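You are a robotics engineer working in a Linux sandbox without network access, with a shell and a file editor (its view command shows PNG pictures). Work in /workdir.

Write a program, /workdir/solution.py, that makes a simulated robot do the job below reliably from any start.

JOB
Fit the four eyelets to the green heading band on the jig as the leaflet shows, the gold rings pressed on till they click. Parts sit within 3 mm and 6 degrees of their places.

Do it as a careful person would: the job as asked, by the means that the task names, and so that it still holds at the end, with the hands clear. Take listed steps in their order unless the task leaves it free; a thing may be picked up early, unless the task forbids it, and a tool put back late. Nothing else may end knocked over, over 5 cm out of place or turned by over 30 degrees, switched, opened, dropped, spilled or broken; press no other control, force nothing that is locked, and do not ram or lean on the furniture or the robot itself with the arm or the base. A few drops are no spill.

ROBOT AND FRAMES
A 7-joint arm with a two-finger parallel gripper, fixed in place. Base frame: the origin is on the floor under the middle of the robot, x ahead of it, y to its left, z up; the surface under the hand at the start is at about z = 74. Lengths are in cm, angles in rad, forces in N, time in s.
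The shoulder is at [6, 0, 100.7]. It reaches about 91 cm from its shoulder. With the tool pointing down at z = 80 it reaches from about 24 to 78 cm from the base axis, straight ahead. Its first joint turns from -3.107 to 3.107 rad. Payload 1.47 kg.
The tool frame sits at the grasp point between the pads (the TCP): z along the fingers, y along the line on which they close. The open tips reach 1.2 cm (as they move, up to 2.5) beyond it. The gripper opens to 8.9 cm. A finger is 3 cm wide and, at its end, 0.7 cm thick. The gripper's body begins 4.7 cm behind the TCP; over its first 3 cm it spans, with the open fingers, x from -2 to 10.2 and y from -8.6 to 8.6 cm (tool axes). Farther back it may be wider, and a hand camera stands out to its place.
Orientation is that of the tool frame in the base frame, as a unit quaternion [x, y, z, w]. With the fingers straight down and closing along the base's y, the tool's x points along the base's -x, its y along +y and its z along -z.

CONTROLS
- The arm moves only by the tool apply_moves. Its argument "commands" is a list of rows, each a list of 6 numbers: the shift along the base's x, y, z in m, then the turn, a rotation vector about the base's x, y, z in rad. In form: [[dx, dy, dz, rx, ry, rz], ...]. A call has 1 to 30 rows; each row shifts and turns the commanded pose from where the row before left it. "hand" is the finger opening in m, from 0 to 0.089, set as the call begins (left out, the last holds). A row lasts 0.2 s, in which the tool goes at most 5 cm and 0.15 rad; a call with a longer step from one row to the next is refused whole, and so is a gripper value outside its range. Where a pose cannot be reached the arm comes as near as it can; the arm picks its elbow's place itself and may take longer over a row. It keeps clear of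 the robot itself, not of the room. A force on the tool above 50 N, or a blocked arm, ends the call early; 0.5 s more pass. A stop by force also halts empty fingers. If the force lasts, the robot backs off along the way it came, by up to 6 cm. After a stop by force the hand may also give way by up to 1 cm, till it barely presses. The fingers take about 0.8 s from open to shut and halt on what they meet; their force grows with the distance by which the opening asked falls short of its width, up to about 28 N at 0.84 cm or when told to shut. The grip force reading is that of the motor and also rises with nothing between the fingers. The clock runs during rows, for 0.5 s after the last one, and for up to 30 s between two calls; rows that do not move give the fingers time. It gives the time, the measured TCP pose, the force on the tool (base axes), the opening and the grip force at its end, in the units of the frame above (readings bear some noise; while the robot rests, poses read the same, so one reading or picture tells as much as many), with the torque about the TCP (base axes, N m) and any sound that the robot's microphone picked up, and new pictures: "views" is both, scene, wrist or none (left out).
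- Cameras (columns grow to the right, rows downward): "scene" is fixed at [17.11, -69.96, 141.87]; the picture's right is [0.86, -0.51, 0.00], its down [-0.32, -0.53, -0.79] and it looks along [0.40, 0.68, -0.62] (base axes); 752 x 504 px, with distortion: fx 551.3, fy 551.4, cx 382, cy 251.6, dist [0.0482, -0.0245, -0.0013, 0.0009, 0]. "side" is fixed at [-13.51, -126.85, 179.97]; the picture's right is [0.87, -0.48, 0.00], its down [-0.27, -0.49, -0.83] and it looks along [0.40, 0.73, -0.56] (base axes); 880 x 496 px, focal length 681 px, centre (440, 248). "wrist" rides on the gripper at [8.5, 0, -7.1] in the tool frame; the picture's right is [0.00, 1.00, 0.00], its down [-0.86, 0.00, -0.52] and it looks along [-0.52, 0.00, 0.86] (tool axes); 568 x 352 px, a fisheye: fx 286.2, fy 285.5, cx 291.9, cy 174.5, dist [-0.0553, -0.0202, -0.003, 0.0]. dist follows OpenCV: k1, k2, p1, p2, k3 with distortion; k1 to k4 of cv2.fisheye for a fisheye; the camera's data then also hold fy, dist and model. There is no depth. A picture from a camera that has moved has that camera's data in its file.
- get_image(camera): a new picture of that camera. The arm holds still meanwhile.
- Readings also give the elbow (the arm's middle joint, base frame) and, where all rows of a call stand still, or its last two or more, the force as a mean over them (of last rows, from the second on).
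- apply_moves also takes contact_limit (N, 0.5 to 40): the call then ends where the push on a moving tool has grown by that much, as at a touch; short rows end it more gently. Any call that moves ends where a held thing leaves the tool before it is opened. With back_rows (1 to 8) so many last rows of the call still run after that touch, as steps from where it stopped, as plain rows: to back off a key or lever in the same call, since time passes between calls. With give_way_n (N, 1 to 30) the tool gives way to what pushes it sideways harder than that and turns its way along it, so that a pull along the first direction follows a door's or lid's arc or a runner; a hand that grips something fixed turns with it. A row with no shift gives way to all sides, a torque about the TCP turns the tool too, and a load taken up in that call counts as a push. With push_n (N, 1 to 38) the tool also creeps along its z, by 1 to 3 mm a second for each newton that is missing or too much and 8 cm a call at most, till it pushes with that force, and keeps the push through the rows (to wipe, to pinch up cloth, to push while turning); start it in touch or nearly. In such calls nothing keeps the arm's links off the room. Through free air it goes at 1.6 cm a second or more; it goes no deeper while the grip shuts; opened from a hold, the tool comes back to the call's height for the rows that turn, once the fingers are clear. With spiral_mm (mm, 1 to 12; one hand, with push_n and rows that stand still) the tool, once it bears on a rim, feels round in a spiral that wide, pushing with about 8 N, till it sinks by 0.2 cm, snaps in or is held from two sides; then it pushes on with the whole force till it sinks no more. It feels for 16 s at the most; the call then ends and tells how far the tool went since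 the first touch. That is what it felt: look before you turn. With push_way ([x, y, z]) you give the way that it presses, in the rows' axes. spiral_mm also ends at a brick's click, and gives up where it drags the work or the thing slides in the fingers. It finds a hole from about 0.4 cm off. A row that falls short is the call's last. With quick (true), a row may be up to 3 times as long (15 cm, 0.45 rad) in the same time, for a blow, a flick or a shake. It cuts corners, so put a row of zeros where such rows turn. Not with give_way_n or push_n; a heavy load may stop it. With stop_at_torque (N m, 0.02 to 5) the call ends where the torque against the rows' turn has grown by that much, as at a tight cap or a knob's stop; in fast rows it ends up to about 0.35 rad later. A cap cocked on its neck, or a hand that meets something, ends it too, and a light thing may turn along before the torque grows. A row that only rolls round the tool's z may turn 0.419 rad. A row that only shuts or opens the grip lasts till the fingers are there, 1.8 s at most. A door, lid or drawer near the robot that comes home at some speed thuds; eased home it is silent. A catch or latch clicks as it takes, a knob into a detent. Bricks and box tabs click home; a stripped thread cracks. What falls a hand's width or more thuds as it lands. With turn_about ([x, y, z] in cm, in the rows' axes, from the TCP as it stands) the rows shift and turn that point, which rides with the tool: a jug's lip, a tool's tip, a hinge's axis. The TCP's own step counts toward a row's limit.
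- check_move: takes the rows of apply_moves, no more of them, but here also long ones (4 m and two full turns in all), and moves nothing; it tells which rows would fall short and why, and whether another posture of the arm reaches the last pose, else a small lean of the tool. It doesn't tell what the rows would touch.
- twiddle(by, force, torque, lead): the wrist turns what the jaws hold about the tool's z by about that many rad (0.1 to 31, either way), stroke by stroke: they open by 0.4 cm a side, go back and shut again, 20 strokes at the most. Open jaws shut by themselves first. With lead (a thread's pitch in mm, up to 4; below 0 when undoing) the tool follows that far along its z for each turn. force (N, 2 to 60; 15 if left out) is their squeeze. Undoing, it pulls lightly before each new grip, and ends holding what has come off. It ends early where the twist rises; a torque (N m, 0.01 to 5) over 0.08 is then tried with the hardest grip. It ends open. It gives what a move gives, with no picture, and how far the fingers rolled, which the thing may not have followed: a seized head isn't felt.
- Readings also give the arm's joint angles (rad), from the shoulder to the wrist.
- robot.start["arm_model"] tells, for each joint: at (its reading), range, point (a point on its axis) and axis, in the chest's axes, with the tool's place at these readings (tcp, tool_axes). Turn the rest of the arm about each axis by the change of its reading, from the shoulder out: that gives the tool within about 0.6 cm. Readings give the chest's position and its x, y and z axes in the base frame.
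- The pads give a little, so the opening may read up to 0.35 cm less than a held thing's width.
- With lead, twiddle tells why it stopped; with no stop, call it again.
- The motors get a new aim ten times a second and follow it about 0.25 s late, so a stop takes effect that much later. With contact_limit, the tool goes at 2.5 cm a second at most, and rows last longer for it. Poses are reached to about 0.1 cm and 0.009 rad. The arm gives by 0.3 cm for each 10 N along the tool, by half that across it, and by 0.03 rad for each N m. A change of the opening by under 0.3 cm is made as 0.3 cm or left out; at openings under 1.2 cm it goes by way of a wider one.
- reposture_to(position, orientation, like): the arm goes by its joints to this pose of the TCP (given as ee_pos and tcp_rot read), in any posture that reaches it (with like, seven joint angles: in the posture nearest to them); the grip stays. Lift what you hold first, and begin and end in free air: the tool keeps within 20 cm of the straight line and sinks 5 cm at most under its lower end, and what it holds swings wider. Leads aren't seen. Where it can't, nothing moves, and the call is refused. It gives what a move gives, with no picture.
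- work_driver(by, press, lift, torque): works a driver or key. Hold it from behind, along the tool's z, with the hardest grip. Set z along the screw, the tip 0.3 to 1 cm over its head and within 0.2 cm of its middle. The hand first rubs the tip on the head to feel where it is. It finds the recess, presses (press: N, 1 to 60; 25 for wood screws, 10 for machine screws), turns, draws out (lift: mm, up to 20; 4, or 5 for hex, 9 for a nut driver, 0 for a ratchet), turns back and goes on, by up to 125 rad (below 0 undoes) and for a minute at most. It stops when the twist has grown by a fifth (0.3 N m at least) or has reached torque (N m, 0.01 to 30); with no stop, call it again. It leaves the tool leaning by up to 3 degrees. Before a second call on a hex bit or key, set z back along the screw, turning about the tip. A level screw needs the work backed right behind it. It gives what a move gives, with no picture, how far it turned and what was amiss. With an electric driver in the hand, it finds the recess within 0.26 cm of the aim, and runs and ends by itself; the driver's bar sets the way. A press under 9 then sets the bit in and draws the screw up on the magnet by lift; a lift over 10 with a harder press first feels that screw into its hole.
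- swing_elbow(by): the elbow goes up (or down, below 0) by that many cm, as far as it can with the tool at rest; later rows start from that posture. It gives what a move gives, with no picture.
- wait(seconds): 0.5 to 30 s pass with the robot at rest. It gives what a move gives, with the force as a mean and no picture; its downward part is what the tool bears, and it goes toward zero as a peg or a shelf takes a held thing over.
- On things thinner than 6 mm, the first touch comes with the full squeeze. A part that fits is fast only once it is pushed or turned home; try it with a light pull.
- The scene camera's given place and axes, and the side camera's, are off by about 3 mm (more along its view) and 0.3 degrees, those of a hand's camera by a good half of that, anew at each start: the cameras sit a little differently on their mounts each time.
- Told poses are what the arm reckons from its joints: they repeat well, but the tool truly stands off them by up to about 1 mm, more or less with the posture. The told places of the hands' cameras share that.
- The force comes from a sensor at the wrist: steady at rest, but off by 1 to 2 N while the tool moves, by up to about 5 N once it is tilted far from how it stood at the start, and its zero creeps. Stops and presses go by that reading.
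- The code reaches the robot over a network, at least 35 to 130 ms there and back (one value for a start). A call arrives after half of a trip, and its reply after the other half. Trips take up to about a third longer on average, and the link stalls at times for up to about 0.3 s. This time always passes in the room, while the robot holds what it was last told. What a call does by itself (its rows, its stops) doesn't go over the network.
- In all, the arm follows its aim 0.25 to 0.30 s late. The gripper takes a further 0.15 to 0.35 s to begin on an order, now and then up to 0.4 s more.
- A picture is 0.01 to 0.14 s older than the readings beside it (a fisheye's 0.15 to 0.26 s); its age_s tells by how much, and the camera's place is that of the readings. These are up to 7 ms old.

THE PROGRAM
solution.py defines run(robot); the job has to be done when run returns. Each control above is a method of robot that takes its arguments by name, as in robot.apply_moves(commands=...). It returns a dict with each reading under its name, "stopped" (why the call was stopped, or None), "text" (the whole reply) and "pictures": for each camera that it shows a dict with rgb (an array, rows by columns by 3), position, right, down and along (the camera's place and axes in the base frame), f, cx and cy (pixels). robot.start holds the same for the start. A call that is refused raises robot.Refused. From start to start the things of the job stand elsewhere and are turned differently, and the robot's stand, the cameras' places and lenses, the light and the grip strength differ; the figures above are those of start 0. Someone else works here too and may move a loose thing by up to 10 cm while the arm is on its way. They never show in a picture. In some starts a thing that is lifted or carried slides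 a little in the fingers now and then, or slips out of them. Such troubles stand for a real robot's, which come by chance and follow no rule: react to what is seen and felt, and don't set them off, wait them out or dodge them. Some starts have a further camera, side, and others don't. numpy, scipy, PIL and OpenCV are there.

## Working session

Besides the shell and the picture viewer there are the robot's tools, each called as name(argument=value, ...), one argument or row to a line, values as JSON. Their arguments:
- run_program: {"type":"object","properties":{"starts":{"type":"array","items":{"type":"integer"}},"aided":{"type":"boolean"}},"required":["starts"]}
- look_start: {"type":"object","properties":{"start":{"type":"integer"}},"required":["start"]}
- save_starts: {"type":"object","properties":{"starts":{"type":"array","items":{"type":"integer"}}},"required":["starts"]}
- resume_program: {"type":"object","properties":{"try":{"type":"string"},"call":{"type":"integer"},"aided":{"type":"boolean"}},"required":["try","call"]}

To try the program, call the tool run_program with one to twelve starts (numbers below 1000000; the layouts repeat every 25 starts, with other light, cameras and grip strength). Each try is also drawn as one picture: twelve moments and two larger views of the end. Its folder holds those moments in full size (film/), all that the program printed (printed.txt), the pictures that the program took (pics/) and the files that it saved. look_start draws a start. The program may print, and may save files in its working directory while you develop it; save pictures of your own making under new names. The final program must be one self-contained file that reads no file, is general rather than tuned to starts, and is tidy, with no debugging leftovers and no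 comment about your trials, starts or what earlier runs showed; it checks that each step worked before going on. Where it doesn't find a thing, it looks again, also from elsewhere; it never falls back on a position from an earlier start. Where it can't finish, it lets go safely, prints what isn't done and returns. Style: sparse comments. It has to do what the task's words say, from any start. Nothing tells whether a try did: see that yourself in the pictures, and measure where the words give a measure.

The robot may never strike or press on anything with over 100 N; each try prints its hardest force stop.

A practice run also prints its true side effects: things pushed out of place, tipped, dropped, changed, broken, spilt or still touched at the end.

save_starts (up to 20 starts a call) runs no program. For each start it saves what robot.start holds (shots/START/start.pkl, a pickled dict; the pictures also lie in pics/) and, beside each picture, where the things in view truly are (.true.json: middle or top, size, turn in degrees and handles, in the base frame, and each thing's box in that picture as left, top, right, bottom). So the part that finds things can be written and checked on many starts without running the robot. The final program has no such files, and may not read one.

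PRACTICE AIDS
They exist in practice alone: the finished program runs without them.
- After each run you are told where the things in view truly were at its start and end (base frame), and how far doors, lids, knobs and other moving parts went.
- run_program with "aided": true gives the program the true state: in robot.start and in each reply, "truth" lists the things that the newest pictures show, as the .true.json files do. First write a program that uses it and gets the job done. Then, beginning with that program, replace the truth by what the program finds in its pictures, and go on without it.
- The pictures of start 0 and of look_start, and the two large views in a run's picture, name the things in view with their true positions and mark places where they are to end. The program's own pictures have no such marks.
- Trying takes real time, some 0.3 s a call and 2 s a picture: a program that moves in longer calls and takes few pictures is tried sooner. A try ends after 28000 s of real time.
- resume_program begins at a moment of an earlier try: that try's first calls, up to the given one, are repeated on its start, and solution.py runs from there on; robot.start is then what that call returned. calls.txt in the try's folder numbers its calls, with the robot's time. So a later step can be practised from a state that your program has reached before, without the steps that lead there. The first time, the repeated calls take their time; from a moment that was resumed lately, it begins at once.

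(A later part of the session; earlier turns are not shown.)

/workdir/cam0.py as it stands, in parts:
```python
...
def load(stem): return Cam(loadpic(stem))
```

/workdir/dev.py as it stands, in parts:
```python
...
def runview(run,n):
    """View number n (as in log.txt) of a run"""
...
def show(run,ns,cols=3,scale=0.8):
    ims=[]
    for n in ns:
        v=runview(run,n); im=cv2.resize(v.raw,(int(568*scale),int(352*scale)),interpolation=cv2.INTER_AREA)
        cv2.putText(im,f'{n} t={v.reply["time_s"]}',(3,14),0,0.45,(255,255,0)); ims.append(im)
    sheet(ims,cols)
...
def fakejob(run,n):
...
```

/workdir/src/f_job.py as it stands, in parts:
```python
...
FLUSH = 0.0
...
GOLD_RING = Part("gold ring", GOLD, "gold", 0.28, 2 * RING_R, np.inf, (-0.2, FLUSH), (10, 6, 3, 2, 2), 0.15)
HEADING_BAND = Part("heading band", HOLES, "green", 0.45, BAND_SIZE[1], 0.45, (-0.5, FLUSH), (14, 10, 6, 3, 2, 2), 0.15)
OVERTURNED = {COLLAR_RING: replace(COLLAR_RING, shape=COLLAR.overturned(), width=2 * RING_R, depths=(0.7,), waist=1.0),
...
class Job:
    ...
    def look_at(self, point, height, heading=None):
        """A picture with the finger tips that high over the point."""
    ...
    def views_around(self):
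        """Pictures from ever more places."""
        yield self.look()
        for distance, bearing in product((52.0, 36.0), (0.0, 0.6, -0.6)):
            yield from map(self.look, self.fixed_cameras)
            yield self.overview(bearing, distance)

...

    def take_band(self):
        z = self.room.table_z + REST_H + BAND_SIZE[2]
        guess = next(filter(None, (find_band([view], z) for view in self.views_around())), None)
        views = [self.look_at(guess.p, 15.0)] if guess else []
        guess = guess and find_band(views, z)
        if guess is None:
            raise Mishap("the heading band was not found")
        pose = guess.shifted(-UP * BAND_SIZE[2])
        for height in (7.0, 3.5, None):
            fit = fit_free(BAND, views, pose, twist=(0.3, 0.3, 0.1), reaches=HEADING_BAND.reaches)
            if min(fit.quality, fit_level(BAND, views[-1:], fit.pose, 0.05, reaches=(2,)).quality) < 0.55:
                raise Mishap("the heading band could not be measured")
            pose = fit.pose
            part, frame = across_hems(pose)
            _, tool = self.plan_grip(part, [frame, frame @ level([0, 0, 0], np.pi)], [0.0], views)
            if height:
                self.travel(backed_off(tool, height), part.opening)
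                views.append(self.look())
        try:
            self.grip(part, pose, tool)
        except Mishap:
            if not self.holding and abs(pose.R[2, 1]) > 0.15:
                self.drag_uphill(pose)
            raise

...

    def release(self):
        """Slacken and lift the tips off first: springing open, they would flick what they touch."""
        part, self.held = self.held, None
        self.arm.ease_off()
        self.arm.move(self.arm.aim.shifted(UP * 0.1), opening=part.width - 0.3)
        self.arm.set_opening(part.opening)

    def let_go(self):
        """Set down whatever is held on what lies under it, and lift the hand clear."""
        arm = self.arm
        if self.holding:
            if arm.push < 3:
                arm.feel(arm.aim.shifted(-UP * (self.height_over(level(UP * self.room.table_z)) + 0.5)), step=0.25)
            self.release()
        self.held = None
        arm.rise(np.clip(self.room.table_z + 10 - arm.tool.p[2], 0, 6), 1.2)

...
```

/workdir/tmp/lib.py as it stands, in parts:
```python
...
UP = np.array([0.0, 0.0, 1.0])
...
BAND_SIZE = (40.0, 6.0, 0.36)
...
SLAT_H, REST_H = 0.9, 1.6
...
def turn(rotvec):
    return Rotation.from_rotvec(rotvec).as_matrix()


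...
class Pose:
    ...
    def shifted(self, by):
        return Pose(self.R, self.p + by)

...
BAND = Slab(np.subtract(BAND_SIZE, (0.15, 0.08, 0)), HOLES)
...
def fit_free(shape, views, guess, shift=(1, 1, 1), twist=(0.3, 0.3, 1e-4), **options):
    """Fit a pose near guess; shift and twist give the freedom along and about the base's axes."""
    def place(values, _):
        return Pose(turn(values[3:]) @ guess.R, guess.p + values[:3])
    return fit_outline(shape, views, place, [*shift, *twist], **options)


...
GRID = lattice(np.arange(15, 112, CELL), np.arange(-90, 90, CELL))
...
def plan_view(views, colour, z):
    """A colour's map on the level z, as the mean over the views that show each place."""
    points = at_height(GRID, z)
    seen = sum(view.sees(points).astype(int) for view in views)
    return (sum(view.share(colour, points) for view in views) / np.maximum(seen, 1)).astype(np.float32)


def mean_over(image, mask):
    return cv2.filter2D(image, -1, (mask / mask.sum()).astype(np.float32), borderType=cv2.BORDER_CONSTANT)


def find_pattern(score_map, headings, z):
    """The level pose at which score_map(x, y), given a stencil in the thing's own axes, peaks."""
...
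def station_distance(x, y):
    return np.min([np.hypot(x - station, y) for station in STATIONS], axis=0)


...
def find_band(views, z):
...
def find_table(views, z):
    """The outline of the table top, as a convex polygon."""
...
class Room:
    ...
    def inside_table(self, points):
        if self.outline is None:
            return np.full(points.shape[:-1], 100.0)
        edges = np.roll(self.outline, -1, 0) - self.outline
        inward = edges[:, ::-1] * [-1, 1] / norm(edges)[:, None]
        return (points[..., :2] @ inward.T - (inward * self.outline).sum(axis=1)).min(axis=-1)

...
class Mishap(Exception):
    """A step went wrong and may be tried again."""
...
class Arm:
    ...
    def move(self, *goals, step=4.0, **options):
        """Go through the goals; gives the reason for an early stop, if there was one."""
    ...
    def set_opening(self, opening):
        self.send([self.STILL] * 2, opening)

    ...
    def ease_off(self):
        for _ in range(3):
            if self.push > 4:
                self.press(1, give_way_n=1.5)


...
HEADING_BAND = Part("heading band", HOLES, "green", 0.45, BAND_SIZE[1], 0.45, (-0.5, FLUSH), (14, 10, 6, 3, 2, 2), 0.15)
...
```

```bash
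cd /workdir && cat src/c_fit.py src/d_search.py
```

```text
# ---------------------------------------------------------------- outline fitting

def section(r0, r1, h0, h1):
    return [(r0, h0), (r1, h0), (r1, h1), (r0, h1)]


class Shape:
    """Convex (radius, height) sections spun about z and repeated along x."""

    def __init__(self, colour, sections, sides=("outer", "inner"), creases=(), stations=(0.0,)):
        self.colour, self.sides, self.creases, self.stations = colour, sides, creases, stations
        self.sections = [np.array(s, float) for s in sections]
        self.height = max(s[:, 1].max() for s in self.sections)

    def overturned(self):
        sections = [[(r, self.height - h) for r, h in corners[::-1]] for corners in self.sections]
        return Shape(self.colour, sections, self.sides, self.creases)

    def lowest(self, pose):
        return pose.p[2] + (np.vstack(self.sections) @ [-np.sin(pose.tilt), pose.axis[2]]).min()

    def contains(self, points):
        r, h = np.hypot(points[..., 0], points[..., 1]), points[..., 2]
        inside = np.zeros(r.shape, bool)
        for corners in self.sections:
            edges = np.roll(corners, -1, 0) - corners
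            inside |= np.all([e[0] * (h - c[1]) >= e[1] * (r - c[0]) for c, e in zip(corners, edges)], axis=0)
        return inside

    def outline(self, eye):
        """Points of the edges seen from eye, their outward normals, and which lie on the silhouette."""
        radial, found = circle(60), []
        for station in self.stations:
            middle = np.array([station, 0, 0])
            local = eye - middle
            flat_eye = np.stack([radial @ local, np.full(len(radial), local[2])], -1)
            curves = [(radial * r + UP * h, -radial + 0.5 * UP, False) for r, h in self.creases]
            for corners in self.sections:
                rays = corners - flat_eye[:, None]
                bearing = np.arctan2(rays[..., 0], np.abs(rays[..., 1]))
                for side in self.sides:
                    sign = 1 if side == "outer" else -1
                    pick = (sign * bearing).argmax(axis=1)
                    ray = rays[np.arange(len(rays)), pick]
                    ray *= sign * np.sign(local[2]) / norm(ray)[:, None]
                    curves.append((radial * corners[pick, :1] + UP * corners[pick, 1:],
                                   UP * ray[:, :1] - radial * ray[:, 1:], True))
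            for points, normals, silhouette in curves:
                sight = (local - points) / norm(local - points)[:, None]
                steps = np.arange(-3.5 if silhouette else 0.1, 3.5, 0.1)[:, None, None]
                free = ~self.contains(points + 0.05 * normals + steps * sight).any(axis=0)
                found.append((points[free] + middle, normals[free], np.full(free.sum(), silhouette)))
        return [np.concatenate(column) for column in zip(*found)]


class Slab:
    """A flat box with holes."""

    def __init__(self, size, holes):
        self.colour, self.size, self.holes = holes.colour, size, holes

    def outline(self, eye):
        found = [self.holes.outline(eye)]
        for normal in circle(4):
            middle, side = normal * self.size / 2, np.cross(UP, normal) * self.size
            points = middle + np.linspace(-0.47, 0.47, int(3 * norm(side)))[:, None] * side
            points[:, 2] = 0 if (eye - middle) @ normal > 0 else self.size[2]
            found.append((points, np.tile(normal, (len(points), 1)), np.ones(len(points), bool)))
        return [np.concatenate(column) for column in zip(*found)]


COLLAR = Shape("grey", [[(1.3, 0), (RING_R, 0), (RING_R, FLANGE_H), (BORE_R, FLANGE_H), (BORE_R, 0.06)],
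                        [(BORE_R, FLANGE_H), (BARREL_R, FLANGE_H), (BARREL_R, 1.15), (1.45, COLLAR_H),
                         (BORE_R, COLLAR_H)]], creases=[(BORE_R, COLLAR_H)])
FLANGE = Shape("grey", COLLAR.sections, sides=("outer",))
GOLD = Shape("gold", [[(1.68, 0), (RING_R, 0), (RING_R, 0.46), (2.2, 0.63), (2.08, 0.755), (1.91, GOLD_H),
                       (1.75, GOLD_H), (1.65, 0.77), (1.58, 0.7), (1.55, 0.6), (1.55, 0.13)]])
RIM = Shape("light", [section(BORE_R, BARREL_R, COLLAR_H - 0.02, COLLAR_H)], sides=("inner",))
PEG_SECTION = [(0, 0), (1.19, 0), (1.19, 0.72), (0.87, PEG_H), (0, PEG_H)]
PEG = Shape("dark", [PEG_SECTION], sides=("outer",))
JIG = Shape("dark", [PEG_SECTION], sides=("outer",), stations=STATIONS)
HOLES = Shape("green", [section(1.64, 2.6, 0, BAND_SIZE[2])], sides=("inner",), stations=STATIONS)
BAND = Slab(np.subtract(BAND_SIZE, (0.15, 0.08, 0)), HOLES)


def match_edges(shape, view, pose, reach):
    """Model points, picture normals, found edges and weights. Reach 0 asks for the finest search."""
    points, normals, silhouette = shape.outline(pose.inv()(view.pose.p))
    pixels = view.project(pose(points))
    across = (view.project(pose(points + 0.01 * np.cross(UP, normals))) - pixels)[:, ::-1] * [1, -1]
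    outward = view.project(pose(points + 0.01 * normals)) - pixels
    across *= (np.sign((across * outward).sum(axis=1)) / (norm(across) + 1e-9))[:, None]
    keep = (view.sample(view.clear, pixels) > 0.99) & (silhouette | (reach == 0))
    points, pixels, across, silhouette = points[keep], pixels[keep], across[keep], silhouette[keep]

    offsets = np.arange(-(reach or 2) - 1, (reach or 2) + 1.1, 0.5)
    line = pixels[:, None] + offsets[:, None] * across[:, None]
    if reach:
        profile = view.sample(view.maps[shape.colour], line)
        slope = (profile[:, :-4] - profile[:, 4:]) / 0.4
    else:
        profile = np.stack([view.sample(view.rgb[..., c], line) for c in range(3)], -1)
        slope = norm(profile[:, :-4] - profile[:, 4:]) / 0.25
    clear = view.sample(view.clear, line) > 0.99
    slope = slope * (clear[:, :-4] & clear[:, 4:])
    offsets = offsets[2:-2]
    best = (slope * (1 - 0.3 * bool(reach) * (offsets / offsets[-1]) ** 2)).argmax(axis=1)
    inner, rows = np.clip(best, 1, len(offsets) - 2), np.arange(len(best))
    before, peak, after = (slope[rows, inner + k] for k in (-1, 0, 1))
    shift = offsets[inner] + np.clip(0.25 * (after - before) / (np.abs(2 * peak - before - after) + 1e-6), -0.3, 0.3)
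    weight = ramp(peak, 0.15, 1.0) * (best == inner) * (before > 0) * (after > 0)
    return points, across, pixels + shift[:, None] * across, weight


@dataclass(eq=False)
class Fit:
    shape: Shape
    pose: Pose
    values: np.ndarray
    quality: float   # the share of the outline that lies on the colour's border
    accuracy: float  # the share of all edges that are met to a fraction of a pixel


def fit_outline(shape, views, place, spread, reaches=(8, 5, 3, 3, 0, 0), start=None):
    """Adjust the values of place(values, view), each expected within its spread of 0, to the pictures."""
    spread = np.array(spread, float)
    values = np.zeros(len(spread)) if start is None else np.array(start, float)

    def misses(matches, trial):
        return np.concatenate([((view.project(place(trial, view)(points)) - edges) * across).sum(axis=1)
                               for view, (points, across, edges, _) in zip(views, matches)])

    for reach in reaches:
        matches = [match_edges(shape, view, place(values, view), reach) for view in views]
        strength = np.concatenate([m[3] for m in matches])
        miss = misses(matches, values)
        slopes = np.stack([misses(matches, values + d) - miss for d in np.diag(spread * 1e-3)], -1) * 1e3
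        step, noise = np.zeros(len(spread)), max(1.0, reach)
        for width in (2.0, 1.0, 0.5, 0.4):
            weight = strength / (1 + ((miss + slopes @ step) / (width * noise)) ** 2) / noise ** 2
            step = -np.linalg.solve(slopes.T * weight @ slopes + np.eye(len(spread)),
                                    slopes.T * weight @ miss + values / spread)
        values = values + step * spread
    scores = []
    for reach, near, far in ((4, 0.8, 2.2), (reaches[-1], 0.2, 1.2)):
        matches = [match_edges(shape, view, place(values, view), reach) for view in views]
        hits = ramp(np.concatenate([m[3] for m in matches]), 0, 0.3) * ramp(abs(misses(matches, values)), far, near)
        scores.append(hits.sum() / max(len(hits), 25))
    return Fit(shape, place(values, views[-1]), values, *scores)


def fit_free(shape, views, guess, shift=(1, 1, 1), twist=(0.3, 0.3, 1e-4), **options):
    """Fit a pose near guess; shift and twist give the freedom along and about the base's axes."""
    def place(values, _):
        return Pose(turn(values[3:]) @ guess.R, guess.p + values[:3])
    return fit_outline(shape, views, place, [*shift, *twist], **options)


def fit_level(shape, views, guess, shift=1.0, rise=1e-3, spin=1e-4, **options):
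    return fit_free(shape, views, guess, (shift, shift, rise), (1e-4, 1e-4, spin), **options)


def best_of(fits, doubt=lambda fit: 0):
    return max(fits, key=lambda fit: fit.accuracy + 0.5 * fit.quality - doubt(fit))


def shows_flat_face(view, pose):
    """Whether a gold ring is evenly bright across its width, as its underside is and its domed top isn't."""
    points = circle(36)[:, None] * np.arange(1.5, 2.41, 0.05)[:, None] + UP * GOLD_H
    profiles = view.sample(view.rgb[..., 1], view.project(pose(points)))
    plateaus = ndimage.minimum_filter1d(profiles, 7, mode="constant")
    return np.median(plateaus.max(axis=1) / (profiles.max(axis=1) + 1e-6)) > 0.9


def calibrate(views, jig):
    """The jig's pose and the error of the hand camera's mount, from several views of the pegs."""
    def unpack(v):
        return level(jig.p + v[:3], jig.heading + v[3]), Pose(turn(v[7:]), v[4:7])

    def place(values, view):
        pose, mount = unpack(values)
        return view.pose @ mount.inv() @ view.pose.inv() @ pose

    spread = [1, 1, 0.01, 0.05] + [0.3] * 3 + [0.005] * 3
    fit = fit_outline(JIG, views, place, spread, reaches=(12, 8, 5, 3, 0, 0))
    return (*unpack(fit.values), fit.quality)


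# ---------------------------------------------------------------- searching the table

CELL = 0.4
GRID = lattice(np.arange(15, 112, CELL), np.arange(-90, 90, CELL))


def at_height(xy, z):
    return np.concatenate([xy[..., :2], np.full(xy.shape[:-1] + (1,), z)], -1)


def plan_view(views, colour, z):
    """A colour's map on the level z, as the mean over the views that show each place."""
    points = at_height(GRID, z)
    seen = sum(view.sees(points).astype(int) for view in views)
    return (sum(view.share(colour, points) for view in views) / np.maximum(seen, 1)).astype(np.float32)


def mean_over(image, mask):
    return cv2.filter2D(image, -1, (mask / mask.sum()).astype(np.float32), borderType=cv2.BORDER_CONSTANT)


def find_pattern(score_map, headings, z):
    """The level pose at which score_map(x, y), given a stencil in the thing's own axes, peaks."""
    stencil = lattice(*[np.arange(-70, 71) * CELL] * 2)
    best, pose = -np.inf, None
    for heading in headings:
        score = score_map(*np.moveaxis(stencil @ turn(UP * heading)[:2, :2], -1, 0))
        if score.max() > best:
            best, pose = score.max(), level([*GRID.reshape(-1, 2)[score.argmax()], z], heading)
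    return pose, best


def station_distance(x, y):
    return np.min([np.hypot(x - station, y) for station in STATIONS], axis=0)


def find_jig(views):
    z = TABLE_Z + JIG_SIZE[2]
    pegs = np.log(cv2.blur(plan_view(views, "peg", z + 0.7), (3, 3)) + 0.02)
    wood = plan_view(views, "wood", z)

    def score_map(x, y):
        off = station_distance(x, y)
        board = (off > 2) & (abs(x) < 22.5) & (abs(y) < 3.5)
        around = (abs(x) < 27) & (abs(y) < 7.5) & ((abs(x) > 24) | (abs(y) > 5.5))
        return np.exp(mean_over(pegs, off < 0.6)) * (mean_over(wood, board) - mean_over(wood, around))

    pose, score = find_pattern(score_map, np.radians(np.arange(0, 180, 2)), z)
    return pose if score > 0.35 else None


def find_band(views, z):
    green = plan_view(views, "green", z)

    def score_map(x, y):
        off = station_distance(x, y)
        cloth = (off > 1.8) & (abs(x) < 19.8) & (abs(y) < 2.8)
        around = (abs(x) < 22) & (abs(y) < 5) & ((abs(x) > 20.4) | (abs(y) > 3.4))
        return mean_over(green, cloth) - mean_over(green, around) - 0.5 * mean_over(green, off < 1.4)

    pose, score = find_pattern(score_map, np.radians(np.arange(0, 180, 2)), z)
    return pose if score > 0.45 else None


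def find_leaflet(views, z):
    """The middle of the leaflet's foot, with x pointing into it."""
    white = plan_view(views, "white", z)

    def score_map(x, y):
        beyond = abs(y) - LEAFLET_SIZE[1] / 2
        behind, before = abs(x - 1.3) < 1, abs(x + 1.3) < 1
        return (mean_over(white, behind & (beyond < 0)) - mean_over(white, before & (beyond < 0))
                - 0.7 * mean_over(white, behind & (abs(beyond - 2.5) < 2)))

    pose, score = find_pattern(score_map, np.radians(np.arange(-50, 51, 2)), z)
    return pose if score > 0.5 else None


def find_table(views, z):
    """The outline of the table top, as a convex polygon."""
    red = np.max([plan_view([view], "table", z) for view in views], axis=0) > 0.8
    labels, count = ndimage.label(ndimage.binary_opening(red, iterations=3))
    if not count:
        return None
    top = GRID[labels == 1 + np.bincount(labels.ravel())[1:].argmax()]
    return cv2.convexHull(top.astype(np.float32))[:, 0].astype(float)


def find_rings(view, colour, z, least):
    """Places that look like a ring of that colour, the clearest first."""
    x, y = np.moveaxis(lattice(*[np.arange(-14, 15) * CELL] * 2), -1, 0)
    radius, sector = np.hypot(x, y), np.round(np.arctan2(y, x) / np.pi * 3) % 6
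    image = plan_view([view], colour, z)
    ring, around = (np.sort([mean_over(image, band & (sector == k)) for k in range(6)], axis=0)
                    for band in (abs(radius - 1.8) < 0.45, abs(radius - 4.3) < 1))
    score = ring[:5].mean(axis=0) - around[3:].mean(axis=0)
    peaks = (score == ndimage.maximum_filter(score, 13)) & (score > least)
    return at_height(GRID[peaks], z)[np.argsort(-score[peaks])]


class Room:
    """What the hand has to keep clear of."""

    def __init__(self):
        self.table_z, self.outline, self.leaflet, self.jig = TABLE_Z, None, None, None

    def inside_table(self, points):
        if self.outline is None:
            return np.full(points.shape[:-1], 100.0)
        edges = np.roll(self.outline, -1, 0) - self.outline
        inward = edges[:, ::-1] * [-1, 1] / norm(edges)[:, None]
        return (points[..., :2] @ inward.T - (inward * self.outline).sum(axis=1)).min(axis=-1)

    def off_leaflet(self, points):
        if self.leaflet is None:
            return np.full(points.shape[:-1], 100.0)
        x, y, z = np.moveaxis(self.leaflet.inv()(points), -1, 0)
        depth, width, height = LEAFLET_SIZE
        face = (z * depth - x * height) / np.hypot(depth, height)
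        return np.max([face, abs(y) - width / 2, z - height, x - depth], axis=0)

    def clearance(self, points):
        """The least distance to the leaflet and to the walls, which may stand just past the table."""
        return min(self.off_leaflet(points).min(), self.inside_table(points).min() + 2)

    def heights(self, points, views, ignored):
        """The height of what lies under each point, judged by its colour, but for the ignored pieces."""
        total, count = np.zeros(points.shape[:-1]), np.zeros(points.shape[:-1])
        for view in views:
            cover, layers = view.without([*ignored, *self.jig(slab_pieces(JIG_SIZE) - UP * JIG_SIZE[2])]), []
            for colour, height in (("green", REST_H + 0.6), ("shiny", 1.7), ("white", 1.4), ("wood", SLAT_H)):
                pixels = view.project(at_height(points, self.table_z + height))
                shown = view.sample(cover, pixels)
                layers.append(height * shown * ramp(view.sample(view.maps[colour], pixels), 0.3, 0.7))
            total, count = total + np.max(layers, axis=0), count + shown
        heights = self.table_z + total / np.maximum(count, 1)
        x, y, _ = np.moveaxis(self.jig.inv()(points), -1, 0)
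        board = (abs(x) < JIG_SIZE[0] / 2) & (abs(y) < JIG_SIZE[1] / 2)
        return np.maximum(heights, board * (self.jig.p[2] + COLLAR_H * (station_distance(x, y) < 1.9)))
```

```bash
cd /workdir && cat build.sh debug.py dev.py resume.py tmp/drop.py lg.sh mr.sh; ls runs | tail -30
```

```text
cd /workdir; cat src/*.py > solution.py; [ "$1" = clean ] || cat debug.py >> solution.py; python3 -m py_compile solution.py


import time as _t
np.set_printoptions(precision=2, suppress=True, linewidth=200)
_LOG=open('log.txt','w'); _J=[]; _S=[]; _TRUE=[]
def _f(x):
    if isinstance(x,Pose): return f'P{x.p} ax{x.axis} h{x.heading:.2f}'
    if isinstance(x,Fit): return f'F({_f(x.pose)} {_f(x.shape)} v{x.values} q{x.quality:.2f} a{x.accuracy:.2f})'
    if isinstance(x,Part): return x.name
    if isinstance(x,(Shape,Slab)): return ([k for k,v in globals().items() if v is x]+['OVERTURNED'])[0]
    if isinstance(x,dict): return str({k:sorted(v) for k,v in x.items() if v})
    if isinstance(x,View): return f'V{getattr(x,"n","")}'
    if isinstance(x,(list,tuple)): return '['+', '.join(map(_f,x[:4]))+']' if len(x)<8 else '[..]'
    if isinstance(x,float): return f'{x:.2f}'
    if isinstance(x,(Job,Arm)): return ''
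    return str(x)[:60]
def _log(*a): print(f'{_J[0].arm.reply["time_s"]:6.1f}',*a,file=_LOG,flush=True)
def _wrap(cls,name,args=True,extra=None):
    fn=getattr(cls,name)
    def w(*a,**k):
        try: r=fn(*a,**k)
        except Exception as e:
            _log(name,'RAISED',repr(e)[:150])
            if name in('advance','approach_ring'): _S.append(f'{_J[0].arm.reply["time_s"]:.0f}s '+('SLIP' if 'left the tool' in str(e) else str(e)[:45]))
            raise
        if name in('turn_over','drag_uphill'): _S.append(f'{_J[0].arm.reply["time_s"]:.0f}s {name}')
        _log(name,*(map(_f,a) if args else []),k if args and k else '','->',_f(r),extra(*a) if extra else ''); return r
    setattr(cls,name,w)
_st=lambda a,*_:f'| {a.reply["ee_pos"]} F{a.reply["wrist_force"]} w{a.opening} g{a.reply["grip_force"]} {a.reply.get("heard","")}'
for n in ('feel','press','set_opening','bear_down','untwist'): _wrap(Arm,n,True,_st)
for n in ('advance','move_band','drag_uphill','measure_ring','inspect','press_home','let_go','loose_rings','turn_over','bare_place'):
    if hasattr(Job,n): _wrap(Job,n)
_wrap(Job,'plan_grip',False); _wrap(Job,'approach_ring',False)
_wrap(Job,'put_onto',True,lambda j,t,*_:f'h={j.height_over(t):.2f} J{j.arm.reply["joint angles"]}')
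_gr=Job.grip
def _grip(self,part,frame,tool):
    c=frame([0,0,part.shape.height/2]); T=[t for t in _TRUE if isinstance(t,dict)]
    t=min(T,key=lambda t:norm(c-t['centre'])) if T else None
    _log('GRIP',part.name,_f(part.shape),c,f't{np.degrees(frame.tilt):.0f}','true',t and (t['centre'],t.get('tilt')),'hold',_f(tool.inv()@frame))
    return _gr(self,part,frame,tool)
Job.grip=_grip
_wrap(Job,'check_hold',True,lambda j,*_:_f(j.hold)+f' w{j.arm.opening} last {_f(_LAST[0])}')
_wrap(Job,'survey',True,lambda j:f'jig {_f(j.room.jig)} leaf {_f(j.room.leaflet)} mount {j.mount.p} table {j.room.outline.min(0)} {j.room.outline.max(0)}')
_LAST=[None]; _fo=fit_outline
def fit_outline(*a,**k):
    _LAST[0]=_fo(*a,**k); return _LAST[0]
_fl=fit_level
def fit_level(*a,**k):
    r=_fl(*a,**k); _log('    fit_level',_f(a[0]),_f(a[1]),r.values[:3],f'{r.quality:.2f}'); return r
import pickle as _pk
_lk=Job.look; _N=[0]; _META=[]
def _look(self,camera='wrist'):
    gi=self.robot.get_image; T=[]
    class _R:
        def get_image(_,camera): T.append(gi(camera=camera)); return T[0]
    rb,self.robot=self.robot,_R()
    try: v=_lk(self,camera)
    finally: self.robot=rb
    _TRUE[:]=T[0].get('truth') or []
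    _N[0]+=1; v.n=f'{_N[0]}{camera[:2]}'
    _META.append(dict(n=_N[0],camera=camera,reply={k:x for k,x in self.arm.reply.items() if k in('ee_pos','tcp_rot','grip_width','time_s')},gains=self.gains,truth=list(_TRUE),mount=self.mount and (self.mount.R,self.mount.p)))
    return v
Job.look=_look
_send=Arm.send
def _snd(self,rows,opening=None,**o):
    f0=self.reply['wrist_force'][2]; r=_send(self,rows,opening,**o)
    if self.reply.get('heard'): _S.append(f'{self.reply["heard"]}{f0:.0f}')
    if (r and 'contact_limit' not in o) or self.reply.get('heard'): _log('   STOP/HEARD',r,_st(self))
    if 'out of reach' in self.reply['text']: _log('   SHORT',self.reply['text'].split('out of reach')[1][30:160].split(chr(10))[0],self.reply['joint angles'],_st(self))
    return r
Arm.send=_snd
_init=Job.__init__
def _i(self,r): _init(self,r); _J.append(self)
Job.__init__=_i
_run=run
def run(robot):
    t=_t.process_time()
    try: _run(robot)
    finally:
        _pk.dump(_META,open('meta.pkl','wb')); print('; '.join(_S)[:420],f'cpu {_t.process_time()-t:.0f}')
import glob, json, numpy as np, cv2, time, pickle, os, sys
from PIL import Image
np.set_printoptions(precision=3,suppress=True,linewidth=200)
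open('/workdir/tmp/lib.py','w').write(''.join(open(f).read() for f in sorted(glob.glob('/workdir/src/*.py'))))
sys.path.insert(0,'/workdir/tmp')
import lib
from lib import *
from cam0 import loadpic
a_=np.arctan2(0.5177,0.8556)
CAM=Pose(np.array([[0,1,0],[-np.cos(a_),0,-np.sin(a_)],[-np.sin(a_),0,np.cos(a_)]]).T,np.array([8.54,0,-6.98]))
def wview(stem,w,gains=None,mount=None):
    pic=loadpic(stem); v=View(pic,gains)
    T=v.pose@CAM.inv()
    v=View(pic,gains,mount,dict(ee_pos=T.p,tcp_rot=Rotation.from_matrix(T.R).as_quat(),grip_width=w)); v.tool=T
    return v
def draw(view,items,half=65,size=390,text='',at=None):
    c=view.project(items[0][1].p+0.6*items[0][1].axis if at is None else at); s=size/(2*half)
    M=np.array([[s,0,size/2-s*c[0]],[0,s,size/2-s*c[1]]])
    im=(np.clip(view.rgb/1.5,0,1)**0.8*255); im[...,2]+=40*(view.clear<1)
    im=cv2.warpAffine(np.clip(im,0,255).astype(np.uint8),M,(size,size),flags=cv2.INTER_CUBIC)
    for sh,pose in items:
        pts,ac,ed,w=match_edges(sh,view,pose,0)
        for p in view.project(pose(pts)): cv2.circle(im,tuple(((p-c)*s+size/2).round().astype(int).tolist()),1,(0,255,255),-1)
    cv2.putText(im,text,(3,14),0,0.45,(255,255,0))
    return im
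def sheet(ims,cols,out='/workdir/tmp/m.png'):
    ims=list(ims)
    while len(ims)%cols: ims.append(ims[0]*0)
    Image.fromarray(np.vstack([np.hstack(ims[i:i+cols]) for i in range(0,len(ims),cols)])).save(out)
def dataset(s):
    D=pickle.load(open(f'/workdir/runs/007_start{s}/data.pkl','rb'))
    G=white_balance(D[0][2]['pictures']['wrist']['rgb'])
    V=[View(r['pictures']['wrist'],G,None,r) for t,i,r in D if t=='cal']
    jig,mount,q=calibrate(V,level(D[1][1],np.pi/2))
    out=[]
    for t,i,r in D[1:]:
        v=View(r['pictures']['wrist'],G,mount,r); v.tool=tool_pose(r); v.reply=r; out.append((t,i,v))
    return jig,mount,q,out
def runview(run,n):
    """View number n (as in log.txt) of a run"""
    d=glob.glob(f'/workdir/runs/{run}')[0]
    M=pickle.load(open(d+'/meta.pkl','rb')); m=M[n-1]
    fs=sorted((f[:-4] for f in glob.glob(d+'/pics/*.png') if not os.path.basename(f).startswith('000')),key=lambda f:int(os.path.basename(f).split('_')[0]))
    pic=loadpic(fs[n-1]); assert fs[n-1].endswith(m['camera']),(fs[n-1],m)
    v=View(pic,m['gains'],m['mount'] and Pose(*m['mount']),m['reply']) if m['camera']=='wrist' else View(pic)
    v.tool=tool_pose(m['reply']); v.reply=m['reply']; v.file=fs[n-1]+'.png'; v.raw=pic['rgb']
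    return v
def show(run,ns,cols=3,scale=0.8):
    ims=[]
    for n in ns:
        v=runview(run,n); im=cv2.resize(v.raw,(int(568*scale),int(352*scale)),interpolation=cv2.INTER_AREA)
        cv2.putText(im,f'{n} t={v.reply["time_s"]}',(3,14),0,0.45,(255,255,0)); ims.append(im)
    sheet(ims,cols)
import re
def fakejob(run,n):
    d=glob.glob(f'/workdir/runs/{run}')[0]; s=int(d.split('start')[1])
    class R: start=pickle.load(open(f'/workdir/shots/{s%25}/start.pkl','rb'))
    job=Job(R); v=runview(run,n)
    job.arm.reply=dict(R.start,**v.reply); job.arm.aim=job.arm.tool
    l=[l for l in open(d+'/log.txt') if ' survey ' in l and 'jig' in l][-1]
    g=re.findall(r'P\[([^]]*)\] ax\[[^]]*\] h(\S+)',l)
    job.room.jig,job.room.leaflet=[level(np.array(a.split(),float),float(h)) for a,h in g]
    job.room.table_z=job.room.jig.p[2]-1.5
    return job
def inspections(pat):
    """(run, time, view number, station, job) of all inspection views"""
    for d in sorted(glob.glob('/workdir/runs/'+pat)):
        run=os.path.basename(d); M=pickle.load(open(d+'/meta.pkl','rb')); job=None
        for l in open(d+'/log.txt'):
            if ' inspect ' in l and '->' in l:
                t=float(l.split()[0]); ns=[m['n'] for m in M if m['camera']=='wrist' and m['reply']['time_s']<t-0.2][-1]
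                for n in (ns,ns+1):
                    job=job or fakejob(run,n); v=runview(run,n)
                    for s in sorted(STATIONS,key=lambda s:norm(job.seat(s)-v.tool.p))[:2]: yield run,t,n,v,s,job
"""python3 resume.py RUN N : appends to solution.py a start-up that takes over RUN's survey and does N steps"""
import sys
from dev import *
run,N=sys.argv[1],int(sys.argv[2])
M=pickle.load(open(f'runs/{run}/meta.pkl','rb')); job=fakejob(run,1); r=job.room; m=M[-1]
out=find_table([runview(run,n) for n in range(1,6)],74)
open('solution.py','a').write(f'''
def _survey(self):
    r=self.room; r.jig=level({r.jig.p.tolist()},np.pi/2); r.leaflet=level({r.leaflet.p.tolist()},{r.leaflet.heading}); r.table_z={r.table_z}
    r.outline=np.array({out.round(1).tolist()}); self.mount=Pose(np.array({m['mount'][0].tolist()}),np.array({m['mount'][1].tolist()})); self.gains=np.array({m['gains'].tolist()})
    self.clicked={sys.argv[3] if len(sys.argv)>3 else 'set()'}; self.band_laid={len(sys.argv)>3}
Job.survey=_survey
def _exp(robot):
    robot.start['pictures']={{c:robot.get_image(camera=c)['pictures'][c] for c in ('wrist','scene')}}
    job=Job(robot); job.survey(); job.let_go()
    for _ in range({N}):
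        try: job.advance()
        except Mishap: job.let_go()
_run=_exp
''')

# practice harness: lets parts fall at random points of a carry
_PLAN={'collar ring':3,'heading band':1,'gold ring':2}; _RNG=[]; _CARRY=[False]
_snd0=Arm.send
def _snd2(self,rows,opening=None,**o):
    job=_J[0]
    if not _RNG: _RNG.append(np.random.default_rng(int(self.robot.start['pictures']['scene']['rgb'].sum())))
    if _CARRY[0] and job.held and len(rows)>4 and not o and norm(np.array(rows)[:,:2].sum(0))>0.03 and _PLAN.get(job.held.name,0)>0 and (job.held.shape is HOLES or _RNG[0].random()<0.7):
        _PLAN[job.held.name]-=1; k=int(_RNG[0].integers(0,len(rows)-2))
        if k: _snd0(self,rows[:k])
        _snd0(self,rows[k:k+4],job.held.opening); _snd0(self,[self.STILL]*2,0)
        _log('DROP',job.held.name,k,len(rows)); _S.append('D'+job.held.name[0])
        return 'the held thing left the tool'
    return _snd0(self,rows,opening,**o)
Arm.send=_snd2
_po=Job.put_onto
def _po2(self,*a):
    _CARRY[0]=True
    try: return _po(self,*a)
    finally: _CARRY[0]=False
Job.put_onto=_po2
# lg.sh run t0 t1 [width]
grep -v "fit_level\|loose_rings\|plan_grip\|bear_down" /workdir/runs/$1/log.txt | awk -v a=$2 -v b=$3 '$1>=a && $1<=b' | sed 's/stopped in row \([0-9]*\): the force on the tool changed[^|]*/touch\1 /; s/  */ /g; s/\[ /[/g; s/ \]/]/g' | cut -c1-${4:-200}
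# mr.sh run t0 t1 : ring measurements
awk -v a=$2 -v b=$3 '$1>=a && $1<=b' /workdir/runs/$1/log.txt | grep "measure\|DROP\|GRIP\|RAISED\|turn_over\|inspect" | grep -v "advance\|put_onto" | sed 's/  */ /g; s/\[ /[/g; s/ \]/]/g; s/measure_ring [a-z]* ring/MR/; s/ v\[[^]]*\]//; s/wr//g; s/ h-\?0\.[0-9]* / /; s/hold P.*//' | cut -c1-${4:-140}
026_start75
026_start78
026_start79
026_start80
026_start81
027_start78
028_start78
029_start78
030_start78
031_start78
032_start76
032_start77
032_start78
032_start82
032_start83
032_start84
032_start85
032_start86
033_start100
033_start102
033_start105
033_start107
033_start110
033_start87
033_start88
033_start89
034_start107
035_start107
036_start107
037_start107
```

```bash
cd /workdir && ls runs/033_start107 && sh lg.sh 033_start107 0 2000 170 | grep -n "move_band\|RAISED\|inspect\|GRIP\|put_onto" | tail -30; sed -n 222,240p runs/033_start107/calls.txt | cut -c1-200
```

```text
calls.txt
film
film.png
log.txt
meta.pkl
pics
printed.txt
solution.py
83: 246.9 inspect -> {'collar': [-15.0, -5.0, 15.0], 'peg': [5.0]} 
87: 252.3 GRIP collar ring COLLAR [62.79 31.23 75.31] t24 true ([62.9, 31.2, 75.5], 24) hold P[0. 0. 2.95] ax[0. 0. -1.] h-0.00
95: 275.6 put_onto P[55.16 5.09 75.5] ax[0. 0. 1.] h0.10 1.05 0.25 PEG -> None h=0.17 J[0.15, 0.347, -0.045, 2.169, 0.017, 0.607, -0.009]
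97: 280.6 inspect -> {'collar': [-15.0, -5.0, 5.0, 15.0]} 
98: 292.4 GRIP heading band HOLES [68.19 0.13 75.75] t0 true ([68.2, 0.0, 75.8], 0) hold P[-0. 0. 1.61] ax[0. -0. -1.] h3.14
103: 307.6 put_onto RAISED Mishap('the held thing left the tool')
104: 307.6 move_band RAISED Mishap('the held thing left the tool')
105: 307.6 advance RAISED Mishap('the held thing left the tool')
107: 315.4 inspect -> {'collar': [-15.0, -5.0, 5.0, 15.0]} 
108: 325.6 GRIP heading band HOLES [65.79 0.03 75.76] t0 true ([65.8, -0.1, 75.8], 0) hold P[-0. 0. 1.61] ax[-0. 0. -1.] h3.14
115: 345.9 put_onto P[55.16 0.09 75.89] ax[0. 0. 1.] h1.57 0.97 0.35 -> None h=0.30 J[0.438, 0.417, -0.438, 2.143, 0.293, 0.639, 1.36]
116: 345.9 move_band {'onto_collars': True} -> None 
118: 361.1 inspect -> {'band muddle': [-15.0, -5.0, 5.0, 15.0]} 
119: 367.4 move_band RAISED Mishap('the heading band was not found')
120: 367.4 advance RAISED Mishap('the heading band was not found')
122: 381.3 inspect -> {'band muddle': [-15.0, -5.0, 5.0, 15.0]} 
123: 387.2 move_band RAISED Mishap('the heading band was not found')
124: 387.2 advance RAISED Mishap('the heading band was not found')
126: 401.4 inspect -> {'band muddle': [-15.0, -5.0, 5.0, 15.0]} 
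127: 407.2 move_band RAISED Mishap('the heading band was not found')
128: 407.2 advance RAISED Mishap('the heading band was not found')
130: 421.3 inspect -> {'band muddle': [-15.0, -5.0, 5.0, 15.0]} 
131: 427.4 move_band RAISED Mishap('the heading band was not found')
132: 427.4 advance RAISED Mishap('the heading band was not found')
134: 441.6 inspect -> {'band muddle': [-15.0, -5.0, 5.0, 15.0]} 
135: 447.9 move_band RAISED Mishap('the heading band was not found')
136: 447.9 advance RAISED Mishap('the heading band was not found')
138: 462.2 inspect -> {'band muddle': [-15.0, -5.0, 5.0, 15.0]} 
139: 468.4 move_band RAISED Mishap('the heading band was not found')
140: 468.4 advance RAISED Mishap('the heading band was not found')
222 331.8 s apply_moves
223 333.4 s apply_moves
224 333.5 s get_image
225 335.1 s apply_moves
226 336.4 s apply_moves
227 338.4 s apply_moves
228 338.4 s get_image
229 340.3 s apply_moves
230 342.9 s apply_moves
231 344.5 s apply_moves
232 345.9 s apply_moves
233 347.1 s apply_moves
234 351.1 s apply_moves
235 351.2 s get_image
236 352.9 s apply_moves
237 353.0 s get_image
238 354.9 s apply_moves
239 354.9 s get_image
240 357.4 s apply_moves
```

```bash
cd /workdir && cat > tmp/t.py <<'E'
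import sys; sys.path.insert(0,'/workdir')
from dev import *
M=pickle.load(open('runs/033_start107/meta.pkl','rb'))
ns=[m['n'] for m in M if 360<m['reply']['time_s']<368]
for n in ns: print(n,M[n-1]['camera'],M[n-1]['reply']['time_s'],[(t['name'] if 'name' in t else list(t)[:1],t['centre'],t.get('tilt')) for t in M[n-1]['truth'] if isinstance(t,dict)][:14])
show('033_start107',ns,2,1.0)
E
python3 tmp/t.py
```

```text
84 wrist 361.1 [('collar ring', [55.2, -5.0, 76.2], 0), ('collar ring', [55.2, 15.0, 76.2], 0), ('collar ring', [55.2, -15.0, 76.2], 0), ('collar ring', [56.6, 5.8, 76.8], 19), ('heading band', [54.5, -0.1, 77.3], 34), ('face ring', [54.6, -30.6, 75.3], 0), ('face ring', [55.2, -39.5, 75.3], 0), ('face ring', [63.9, -31.4, 75.3], 0), ('face ring', [64.0, -38.0, 75.3], 0), ('eyelet leaflet', [88.0, -0.9, 87.3], 0)]
85 wrist 361.1 [('collar ring', [55.2, -5.0, 76.2], 0), ('collar ring', [55.2, 15.0, 76.2], 0), ('collar ring', [55.2, -15.0, 76.2], 0), ('collar ring', [56.6, 5.8, 76.8], 19), ('heading band', [54.5, -0.1, 77.3], 34), ('face ring', [54.6, -30.6, 75.3], 0), ('face ring', [55.2, -39.5, 75.3], 0), ('face ring', [63.9, -31.4, 75.3], 0), ('face ring', [64.0, -38.0, 75.3], 0), ('eyelet leaflet', [88.0, -0.9, 87.3], 0)]
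86 scene 361.1 [('collar ring', [55.2, -5.0, 76.2], 0), ('collar ring', [55.2, 15.0, 76.2], 0), ('collar ring', [55.2, -15.0, 76.2], 0), ('collar ring', [56.6, 5.8, 76.8], 19), ('heading band', [54.5, -0.1, 77.3], 34), ('face ring', [54.6, -30.6, 75.3], 0), ('face ring', [55.2, -39.5, 75.3], 0), ('face ring', [63.9, -31.4, 75.3], 0), ('face ring', [64.0, -38.0, 75.3], 0), ('eyelet leaflet', [88.0, -0.9, 87.3], 0)]
87 side 361.1 [('collar ring', [55.2, -5.0, 76.2], 0), ('collar ring', [55.2, 15.0, 76.2], 0), ('collar ring', [55.2, -15.0, 76.2], 0), ('collar ring', [56.6, 5.8, 76.8], 19), ('heading band', [54.5, -0.1, 77.3], 34), ('face ring', [54.6, -30.6, 75.3], 0), ('face ring', [55.2, -39.5, 75.3], 0), ('face ring', [63.9, -31.4, 75.3], 0), ('face ring', [64.0, -38.0, 75.3], 0), ('eyelet leaflet', [88.0, -0.9, 87.3], 0)]
88 wrist 367.4 [('collar ring', [55.2, -5.0, 76.2], 0), ('collar ring', [55.2, 15.0, 76.2], 0), ('collar ring', [55.2, -15.0, 76.2], 0), ('collar ring', [56.6, 5.8, 76.8], 19), ('heading band', [54.5, -0.1, 77.3], 34), ('face ring', [54.6, -30.6, 75.3], 0), ('face ring', [55.2, -39.5, 75.3], 0), ('face ring', [63.9, -31.4, 75.3], 0), ('face ring', [64.0, -38.0, 75.3], 0), ('eyelet leaflet', [88.0, -0.9, 87.3], 0)]
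```

View /workdir/tmp/m.png

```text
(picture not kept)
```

```bash
cd /workdir && cat > tmp/t.py <<'E'
import sys; sys.path.insert(0,'/workdir')
from dev import *
import lib
_fp=lib.find_pattern; L=[]
def fp(*a):
    r=_fp(*a); L.append(r); return r
lib.find_pattern=fp
z=74+REST_H+BAND_SIZE[2]
for n in (85,86,87,88):
    v=runview('033_start107',n); find_band([v],z); p,s=L[-1]; print(n,p.p,round(p.heading,2),round(s,2))
g=L[-1][0].shifted(-UP*0.36)
for roll in (0,0.5,-0.5):
  for rise in (0,1.5):
    t=time.time()
    sight=v.pose.p-g.p
    f=fit_free(BAND,[v],g.shifted(sight/sight[2]*rise)@Pose(turn([roll,0,0]),0*UP),twist=(0.3,0.3,0.1),reaches=HEADING_BAND.reaches)
    print(roll,rise,f.pose(UP*0.18),np.degrees(f.pose.tilt).round(),round(f.quality,2),round(f.accuracy,2),round(time.time()-t,2))
E
python3 tmp/t.py
```

```text
85 [53.   -9.6  75.96] 1.61 0.15
86 [17.8  70.   75.96] 1.57 0.22
87 [54.6   9.6  75.96] 1.61 0.51
88 [19.4  54.   75.96] 1.71 0.31
0 0 [19.414 54.101 75.835] 4.0 0.19 0.12 0.02
0 1.5 [21.882 51.384 77.58 ] 8.0 0.2 0.12 0.02
0.5 0 [18.87  53.793 76.492] 18.0 0.41 0.39 0.02
0.5 1.5 [21.573 51.474 78.137] 19.0 0.41 0.39 0.02
-0.5 0 [19.84  54.034 74.881] 44.0 0.41 0.36 0.01
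-0.5 1.5 [22.405 51.422 76.413] 44.0 0.41 0.38 0.01
```

```bash
cd /workdir && cp -r src tmp/src_v4 && python3 - <<'E'
import re
p='src/d_search.py'; s=open(p).read()
old=s[s.index('def find_band'):s.index('def find_leaflet')]
new='''def find_band(view, room):
    """Where the band lies, roughly. One that leans looks narrower than it is."""
    z = room.table_z + REST_H
    green = plan_view([view], "green", z + BAND_SIZE[2]) * (room.inside_table(GRID) > 0)
    for stretch in (1.0, 1.7):
        def score_map(x, y):
            off, y = station_distance(x, y * stretch), y * stretch
            cloth = (off > 1.8) & (abs(x) < 19.8) & (abs(y) < 2.8)
            around = (abs(x) < 22) & (abs(y) < 5) & ((abs(x) > 20.4) | (abs(y) > 3.4))
            return mean_over(green, cloth) - mean_over(green, around) - 0.5 * mean_over(green, off < 1.4)

        pose, score = find_pattern(score_map, np.radians(np.arange(0, 180, 2)), z)
        if score > 0.45:
            return pose
    return None


'''
open(p,'w').write(s.replace(old,new))
E
cat > tmp/t.py <<'E'
import sys; sys.path.insert(0,'/workdir')
from dev import *
import lib
_fp=lib.find_pattern; L=[]
def fp(*a):
    r=_fp(*a); L.append(r); return r
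lib.find_pattern=fp
run='033_start107'
job=fakejob(run,88); job.room.outline=find_table([runview(run,n) for n in range(1,6)],74)
for n in (85,86,87,88):
    L.clear(); t=time.time()
    v=runview(run,n); find_band(v,job.room); print(n,[(p.p,round(p.heading,2),round(s,2)) for p,s in L],round(time.time()-t,1))
g=L[-1][0]
for roll in (0,0.5,-0.5):
  for rise in (0,1.5):
    t=time.time()
    sight=v.pose.p-g.p
    f=fit_free(BAND,[v],g.shifted(sight/sight[2]*rise)@Pose(turn([roll,0,0]),0*UP),twist=(0.3,0.3,0.1),reaches=HEADING_BAND.reaches)
    print(roll,rise,f.pose(UP*0.18),np.degrees(f.pose.tilt).round(),round(f.quality,2),round(f.accuracy,2),round(time.time()-t,2))
E
python3 tmp/t.py
```

```text
85 [(array([53. , -9.6, 75.6]), np.float64(1.61), np.float32(0.15)), (array([53.8,  0. , 75.6]), np.float64(1.61), np.float32(0.36))] 2.5
86 [(array([52.6,  0.8, 75.6]), np.float64(1.61), np.float32(0.18)), (array([53.4,  0.8, 75.6]), np.float64(1.61), np.float32(0.32))] 2.7
87 [(array([54.6,  9.6, 75.6]), np.float64(1.61), np.float32(0.51))] 1.4
88 [(array([23. , 54. , 75.6]), np.float64(1.57), np.float32(0.25)), (array([54.2, -0.4, 75.6]), np.float64(1.61), np.float32(0.41))] 2.4
0 0 [54.422 -0.005 77.321] 35.0 0.92 0.73 0.02
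0 1.5 [54.427 -0.005 77.333] 35.0 0.92 0.73 0.02
0.5 0 [54.081 -0.524 75.374] 72.0 0.57 0.49 0.02
0.5 1.5 [54.676  0.02  76.982] 75.0 0.57 0.47 0.02
-0.5 0 [54.422 -0.006 77.322] 35.0 0.92 0.73 0.02
-0.5 1.5 [54.427 -0.005 77.334] 35.0 0.92 0.73 0.02
```

```bash
cd /workdir && for r in runs/02[3-6]_* runs/032_*; do awk '/GRIP heading/{f=1} f&&/check_hold/{print} /move_band/{f=0}' $r/log.txt | sed 's/  */ /g' | grep -v resting | sed "s/.*-> /$(basename $r) /; s/ last.*//"; done | awk '{print}' | cut -c1-110 | tail -60
```

```text
023_start58 [V16wr, 0.05] P[0.02 0.1 1.61] ax[ 0. -0. -1.] h-3.14 w6.0
024_start50 [V88wr, 0.06] P[0.05 0.01 1.62] ax[-0. 0. -1.] h-0.00 w6.0
024_start51 [V78wr, 0.03] P[-0.03 0.06 2.14] ax[ 0.01 -0. -1. ] h-3.14 w6.0
024_start53 [V90wr, 0.03] P[-0.02 -0.07 1.63] ax[ 0. -0. -1.] h0.00 w6.0
024_start59 [V80wr, 0.05] P[0.04 0.07 1.61] ax[ 0. 0. -1.] h-3.14 w6.0
026_start26 [V90wr, 0.05] P[-0.02 -0.04 1.63] ax[ 0. 0. -1.] h3.14 w6.0
026_start27 [V55wr, 0.03] P[-0.04 0.1 1.67] ax[ 0. 0. -1.] h-3.14 w6.0
026_start32 [V52wr, 0.03] P[0.02 0.07 1.58] ax[ 0.01 -0. -1. ] h-3.14 w6.01
026_start60 [V61wr, 0.04] P[ 0.02 -0.05 1.63] ax[-0. -0. -1.] h0.00 w6.0
026_start61 [V54wr, 0.03] P[0.02 0.12 1.69] ax[ 0.01 -0. -1. ] h3.14 w6.0
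026_start62 [V52wr, 0.02] P[0.07 0.01 1.65] ax[-0. 0.01 -1. ] h0.00 w5.98
026_start63 [V63wr, 0.04] P[ 0.02 -0.05 1.61] ax[ 0. -0. -1.] h-3.14 w5.99
026_start75 [V66wr, 0.33] P[-0.03 -0.06 1.92] ax[ 0.01 0. -1. ] h-3.14 w6.0
026_start78 [V54wr, 0.04] P[-0. 0.13 1.61] ax[-0. -0. -1.] h-3.14 w5.99
026_start79 [V56wr, 0.03] P[ 0.01 -0.04 1.6 ] ax[-0. 0. -1.] h0.01 w6.01
026_start80 [V53wr, 0.02] P[-0.03 -0. 1.66] ax[ 0.01 0. -1. ] h3.14 w6.01
026_start81 [V56wr, 0.06] P[0.03 0.08 1.66] ax[-0. -0. -1.] h-3.14 w6.0
032_start76 [V59wr, 0.01] P[-0.02 -0.01 1.55] ax[-0. 0. -1.] h3.14 w6.01
032_start77 [V56wr, 0.06] P[ 0.02 -0.06 1.67] ax[ 0.01 0. -1. ] h-0.00 w6.0
032_start78 [V56wr, 0.04] P[0.04 0.1 1.63] ax[ 0. -0. -1.] h-3.14 w5.99
032_start82 [V54wr, 0.02] P[ 0.05 -0.05 1.64] ax[ 0. 0. -1.] h3.14 w6.01
032_start83 [V57wr, 0.03] P[ 0. -0.05 1.68] ax[ 0.01 0. -1. ] h0.00 w6.01
032_start84 [V55wr, 0.01] P[0.01 0.06 1.6 ] ax[ 0.01 -0. -1. ] h-3.14 w6.0
032_start85 [V58wr, 0.05] P[0.1 0.06 1.51] ax[ 0. -0. -1.] h-0.01 w6.01
032_start86 [V57wr, 0.07] P[0.04 0.03 1.64] ax[-0. -0. -1.] h-3.14 w6.0
```

```bash
cd /workdir && python3 - <<'E'
p='src/d_search.py'; s=open(p).read()
old=s[s.index('def find_band'):s.index('def find_leaflet')]
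new='''def find_band(view, room):
    """Where the band lies, roughly. One that leans looks narrower than it is."""
    z = room.table_z + REST_H
    green = plan_view([view], "green", z + BAND_SIZE[2]) * (room.inside_table(GRID) > 0)

    def search(narrowing, least):
        def score_map(x, y):
            y = y / narrowing
            off = station_distance(x, y)
            cloth = (off > 1.8) & (abs(x) < 19.8) & (abs(y) < 2.8)
            around = (abs(x) < 22) & (abs(y) < 5) & ((abs(x) > 20.4) | (abs(y) > 3.4))
            return mean_over(green, cloth) - mean_over(green, around) - 0.5 * mean_over(green, off < 1.4)

        pose, score = find_pattern(score_map, np.radians(np.arange(0, 180, 2)), z)
        return pose if score > least else None

    return search(1.0, 0.45) or search(0.6, 0.3)


'''
open(p,'w').write(s.replace(old,new))
p='src/f_job.py'; s=open(p).read()
old=s[s.index('    def take_band'):s.index('        for height in (7.0, 3.5, None):')]
new='''    def sight_band(self):
        """The band's rough pose and a picture of it from above."""
        for guess in filter(None, (find_band(view, self.room) for view in self.views_around())):
            with suppress(Mishap):
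                view = self.look_at(guess.p, 15.0)
                if pose := find_band(view, self.room):
                    return pose, [view]
        raise Mishap("the heading band was not found")

    def take_band(self):
        pose, views = self.sight_band()
'''
s=s.replace(old,new)
old=s[s.index('    def release'):s.index('    def let_go')]
new='''    def release(self):
        """A hard grip is slackened and lifted off first: springing open, the tips would flick what they touch."""
        part, self.held = self.held, None
        self.arm.ease_off()
        if part.squeeze > 1:
            self.arm.move(self.arm.aim.shifted(UP * 0.1), opening=part.width - 0.3)
        self.arm.set_opening(part.opening)

'''
s=s.replace(old,new).replace('(-0.5, FLUSH), (14','(-0.4, FLUSH), (14')
open(p,'w').write(s)
E
python3 --version; sh build.sh; python3 resume.py 033_start107 5
```

```text
Python 3.13.15
```

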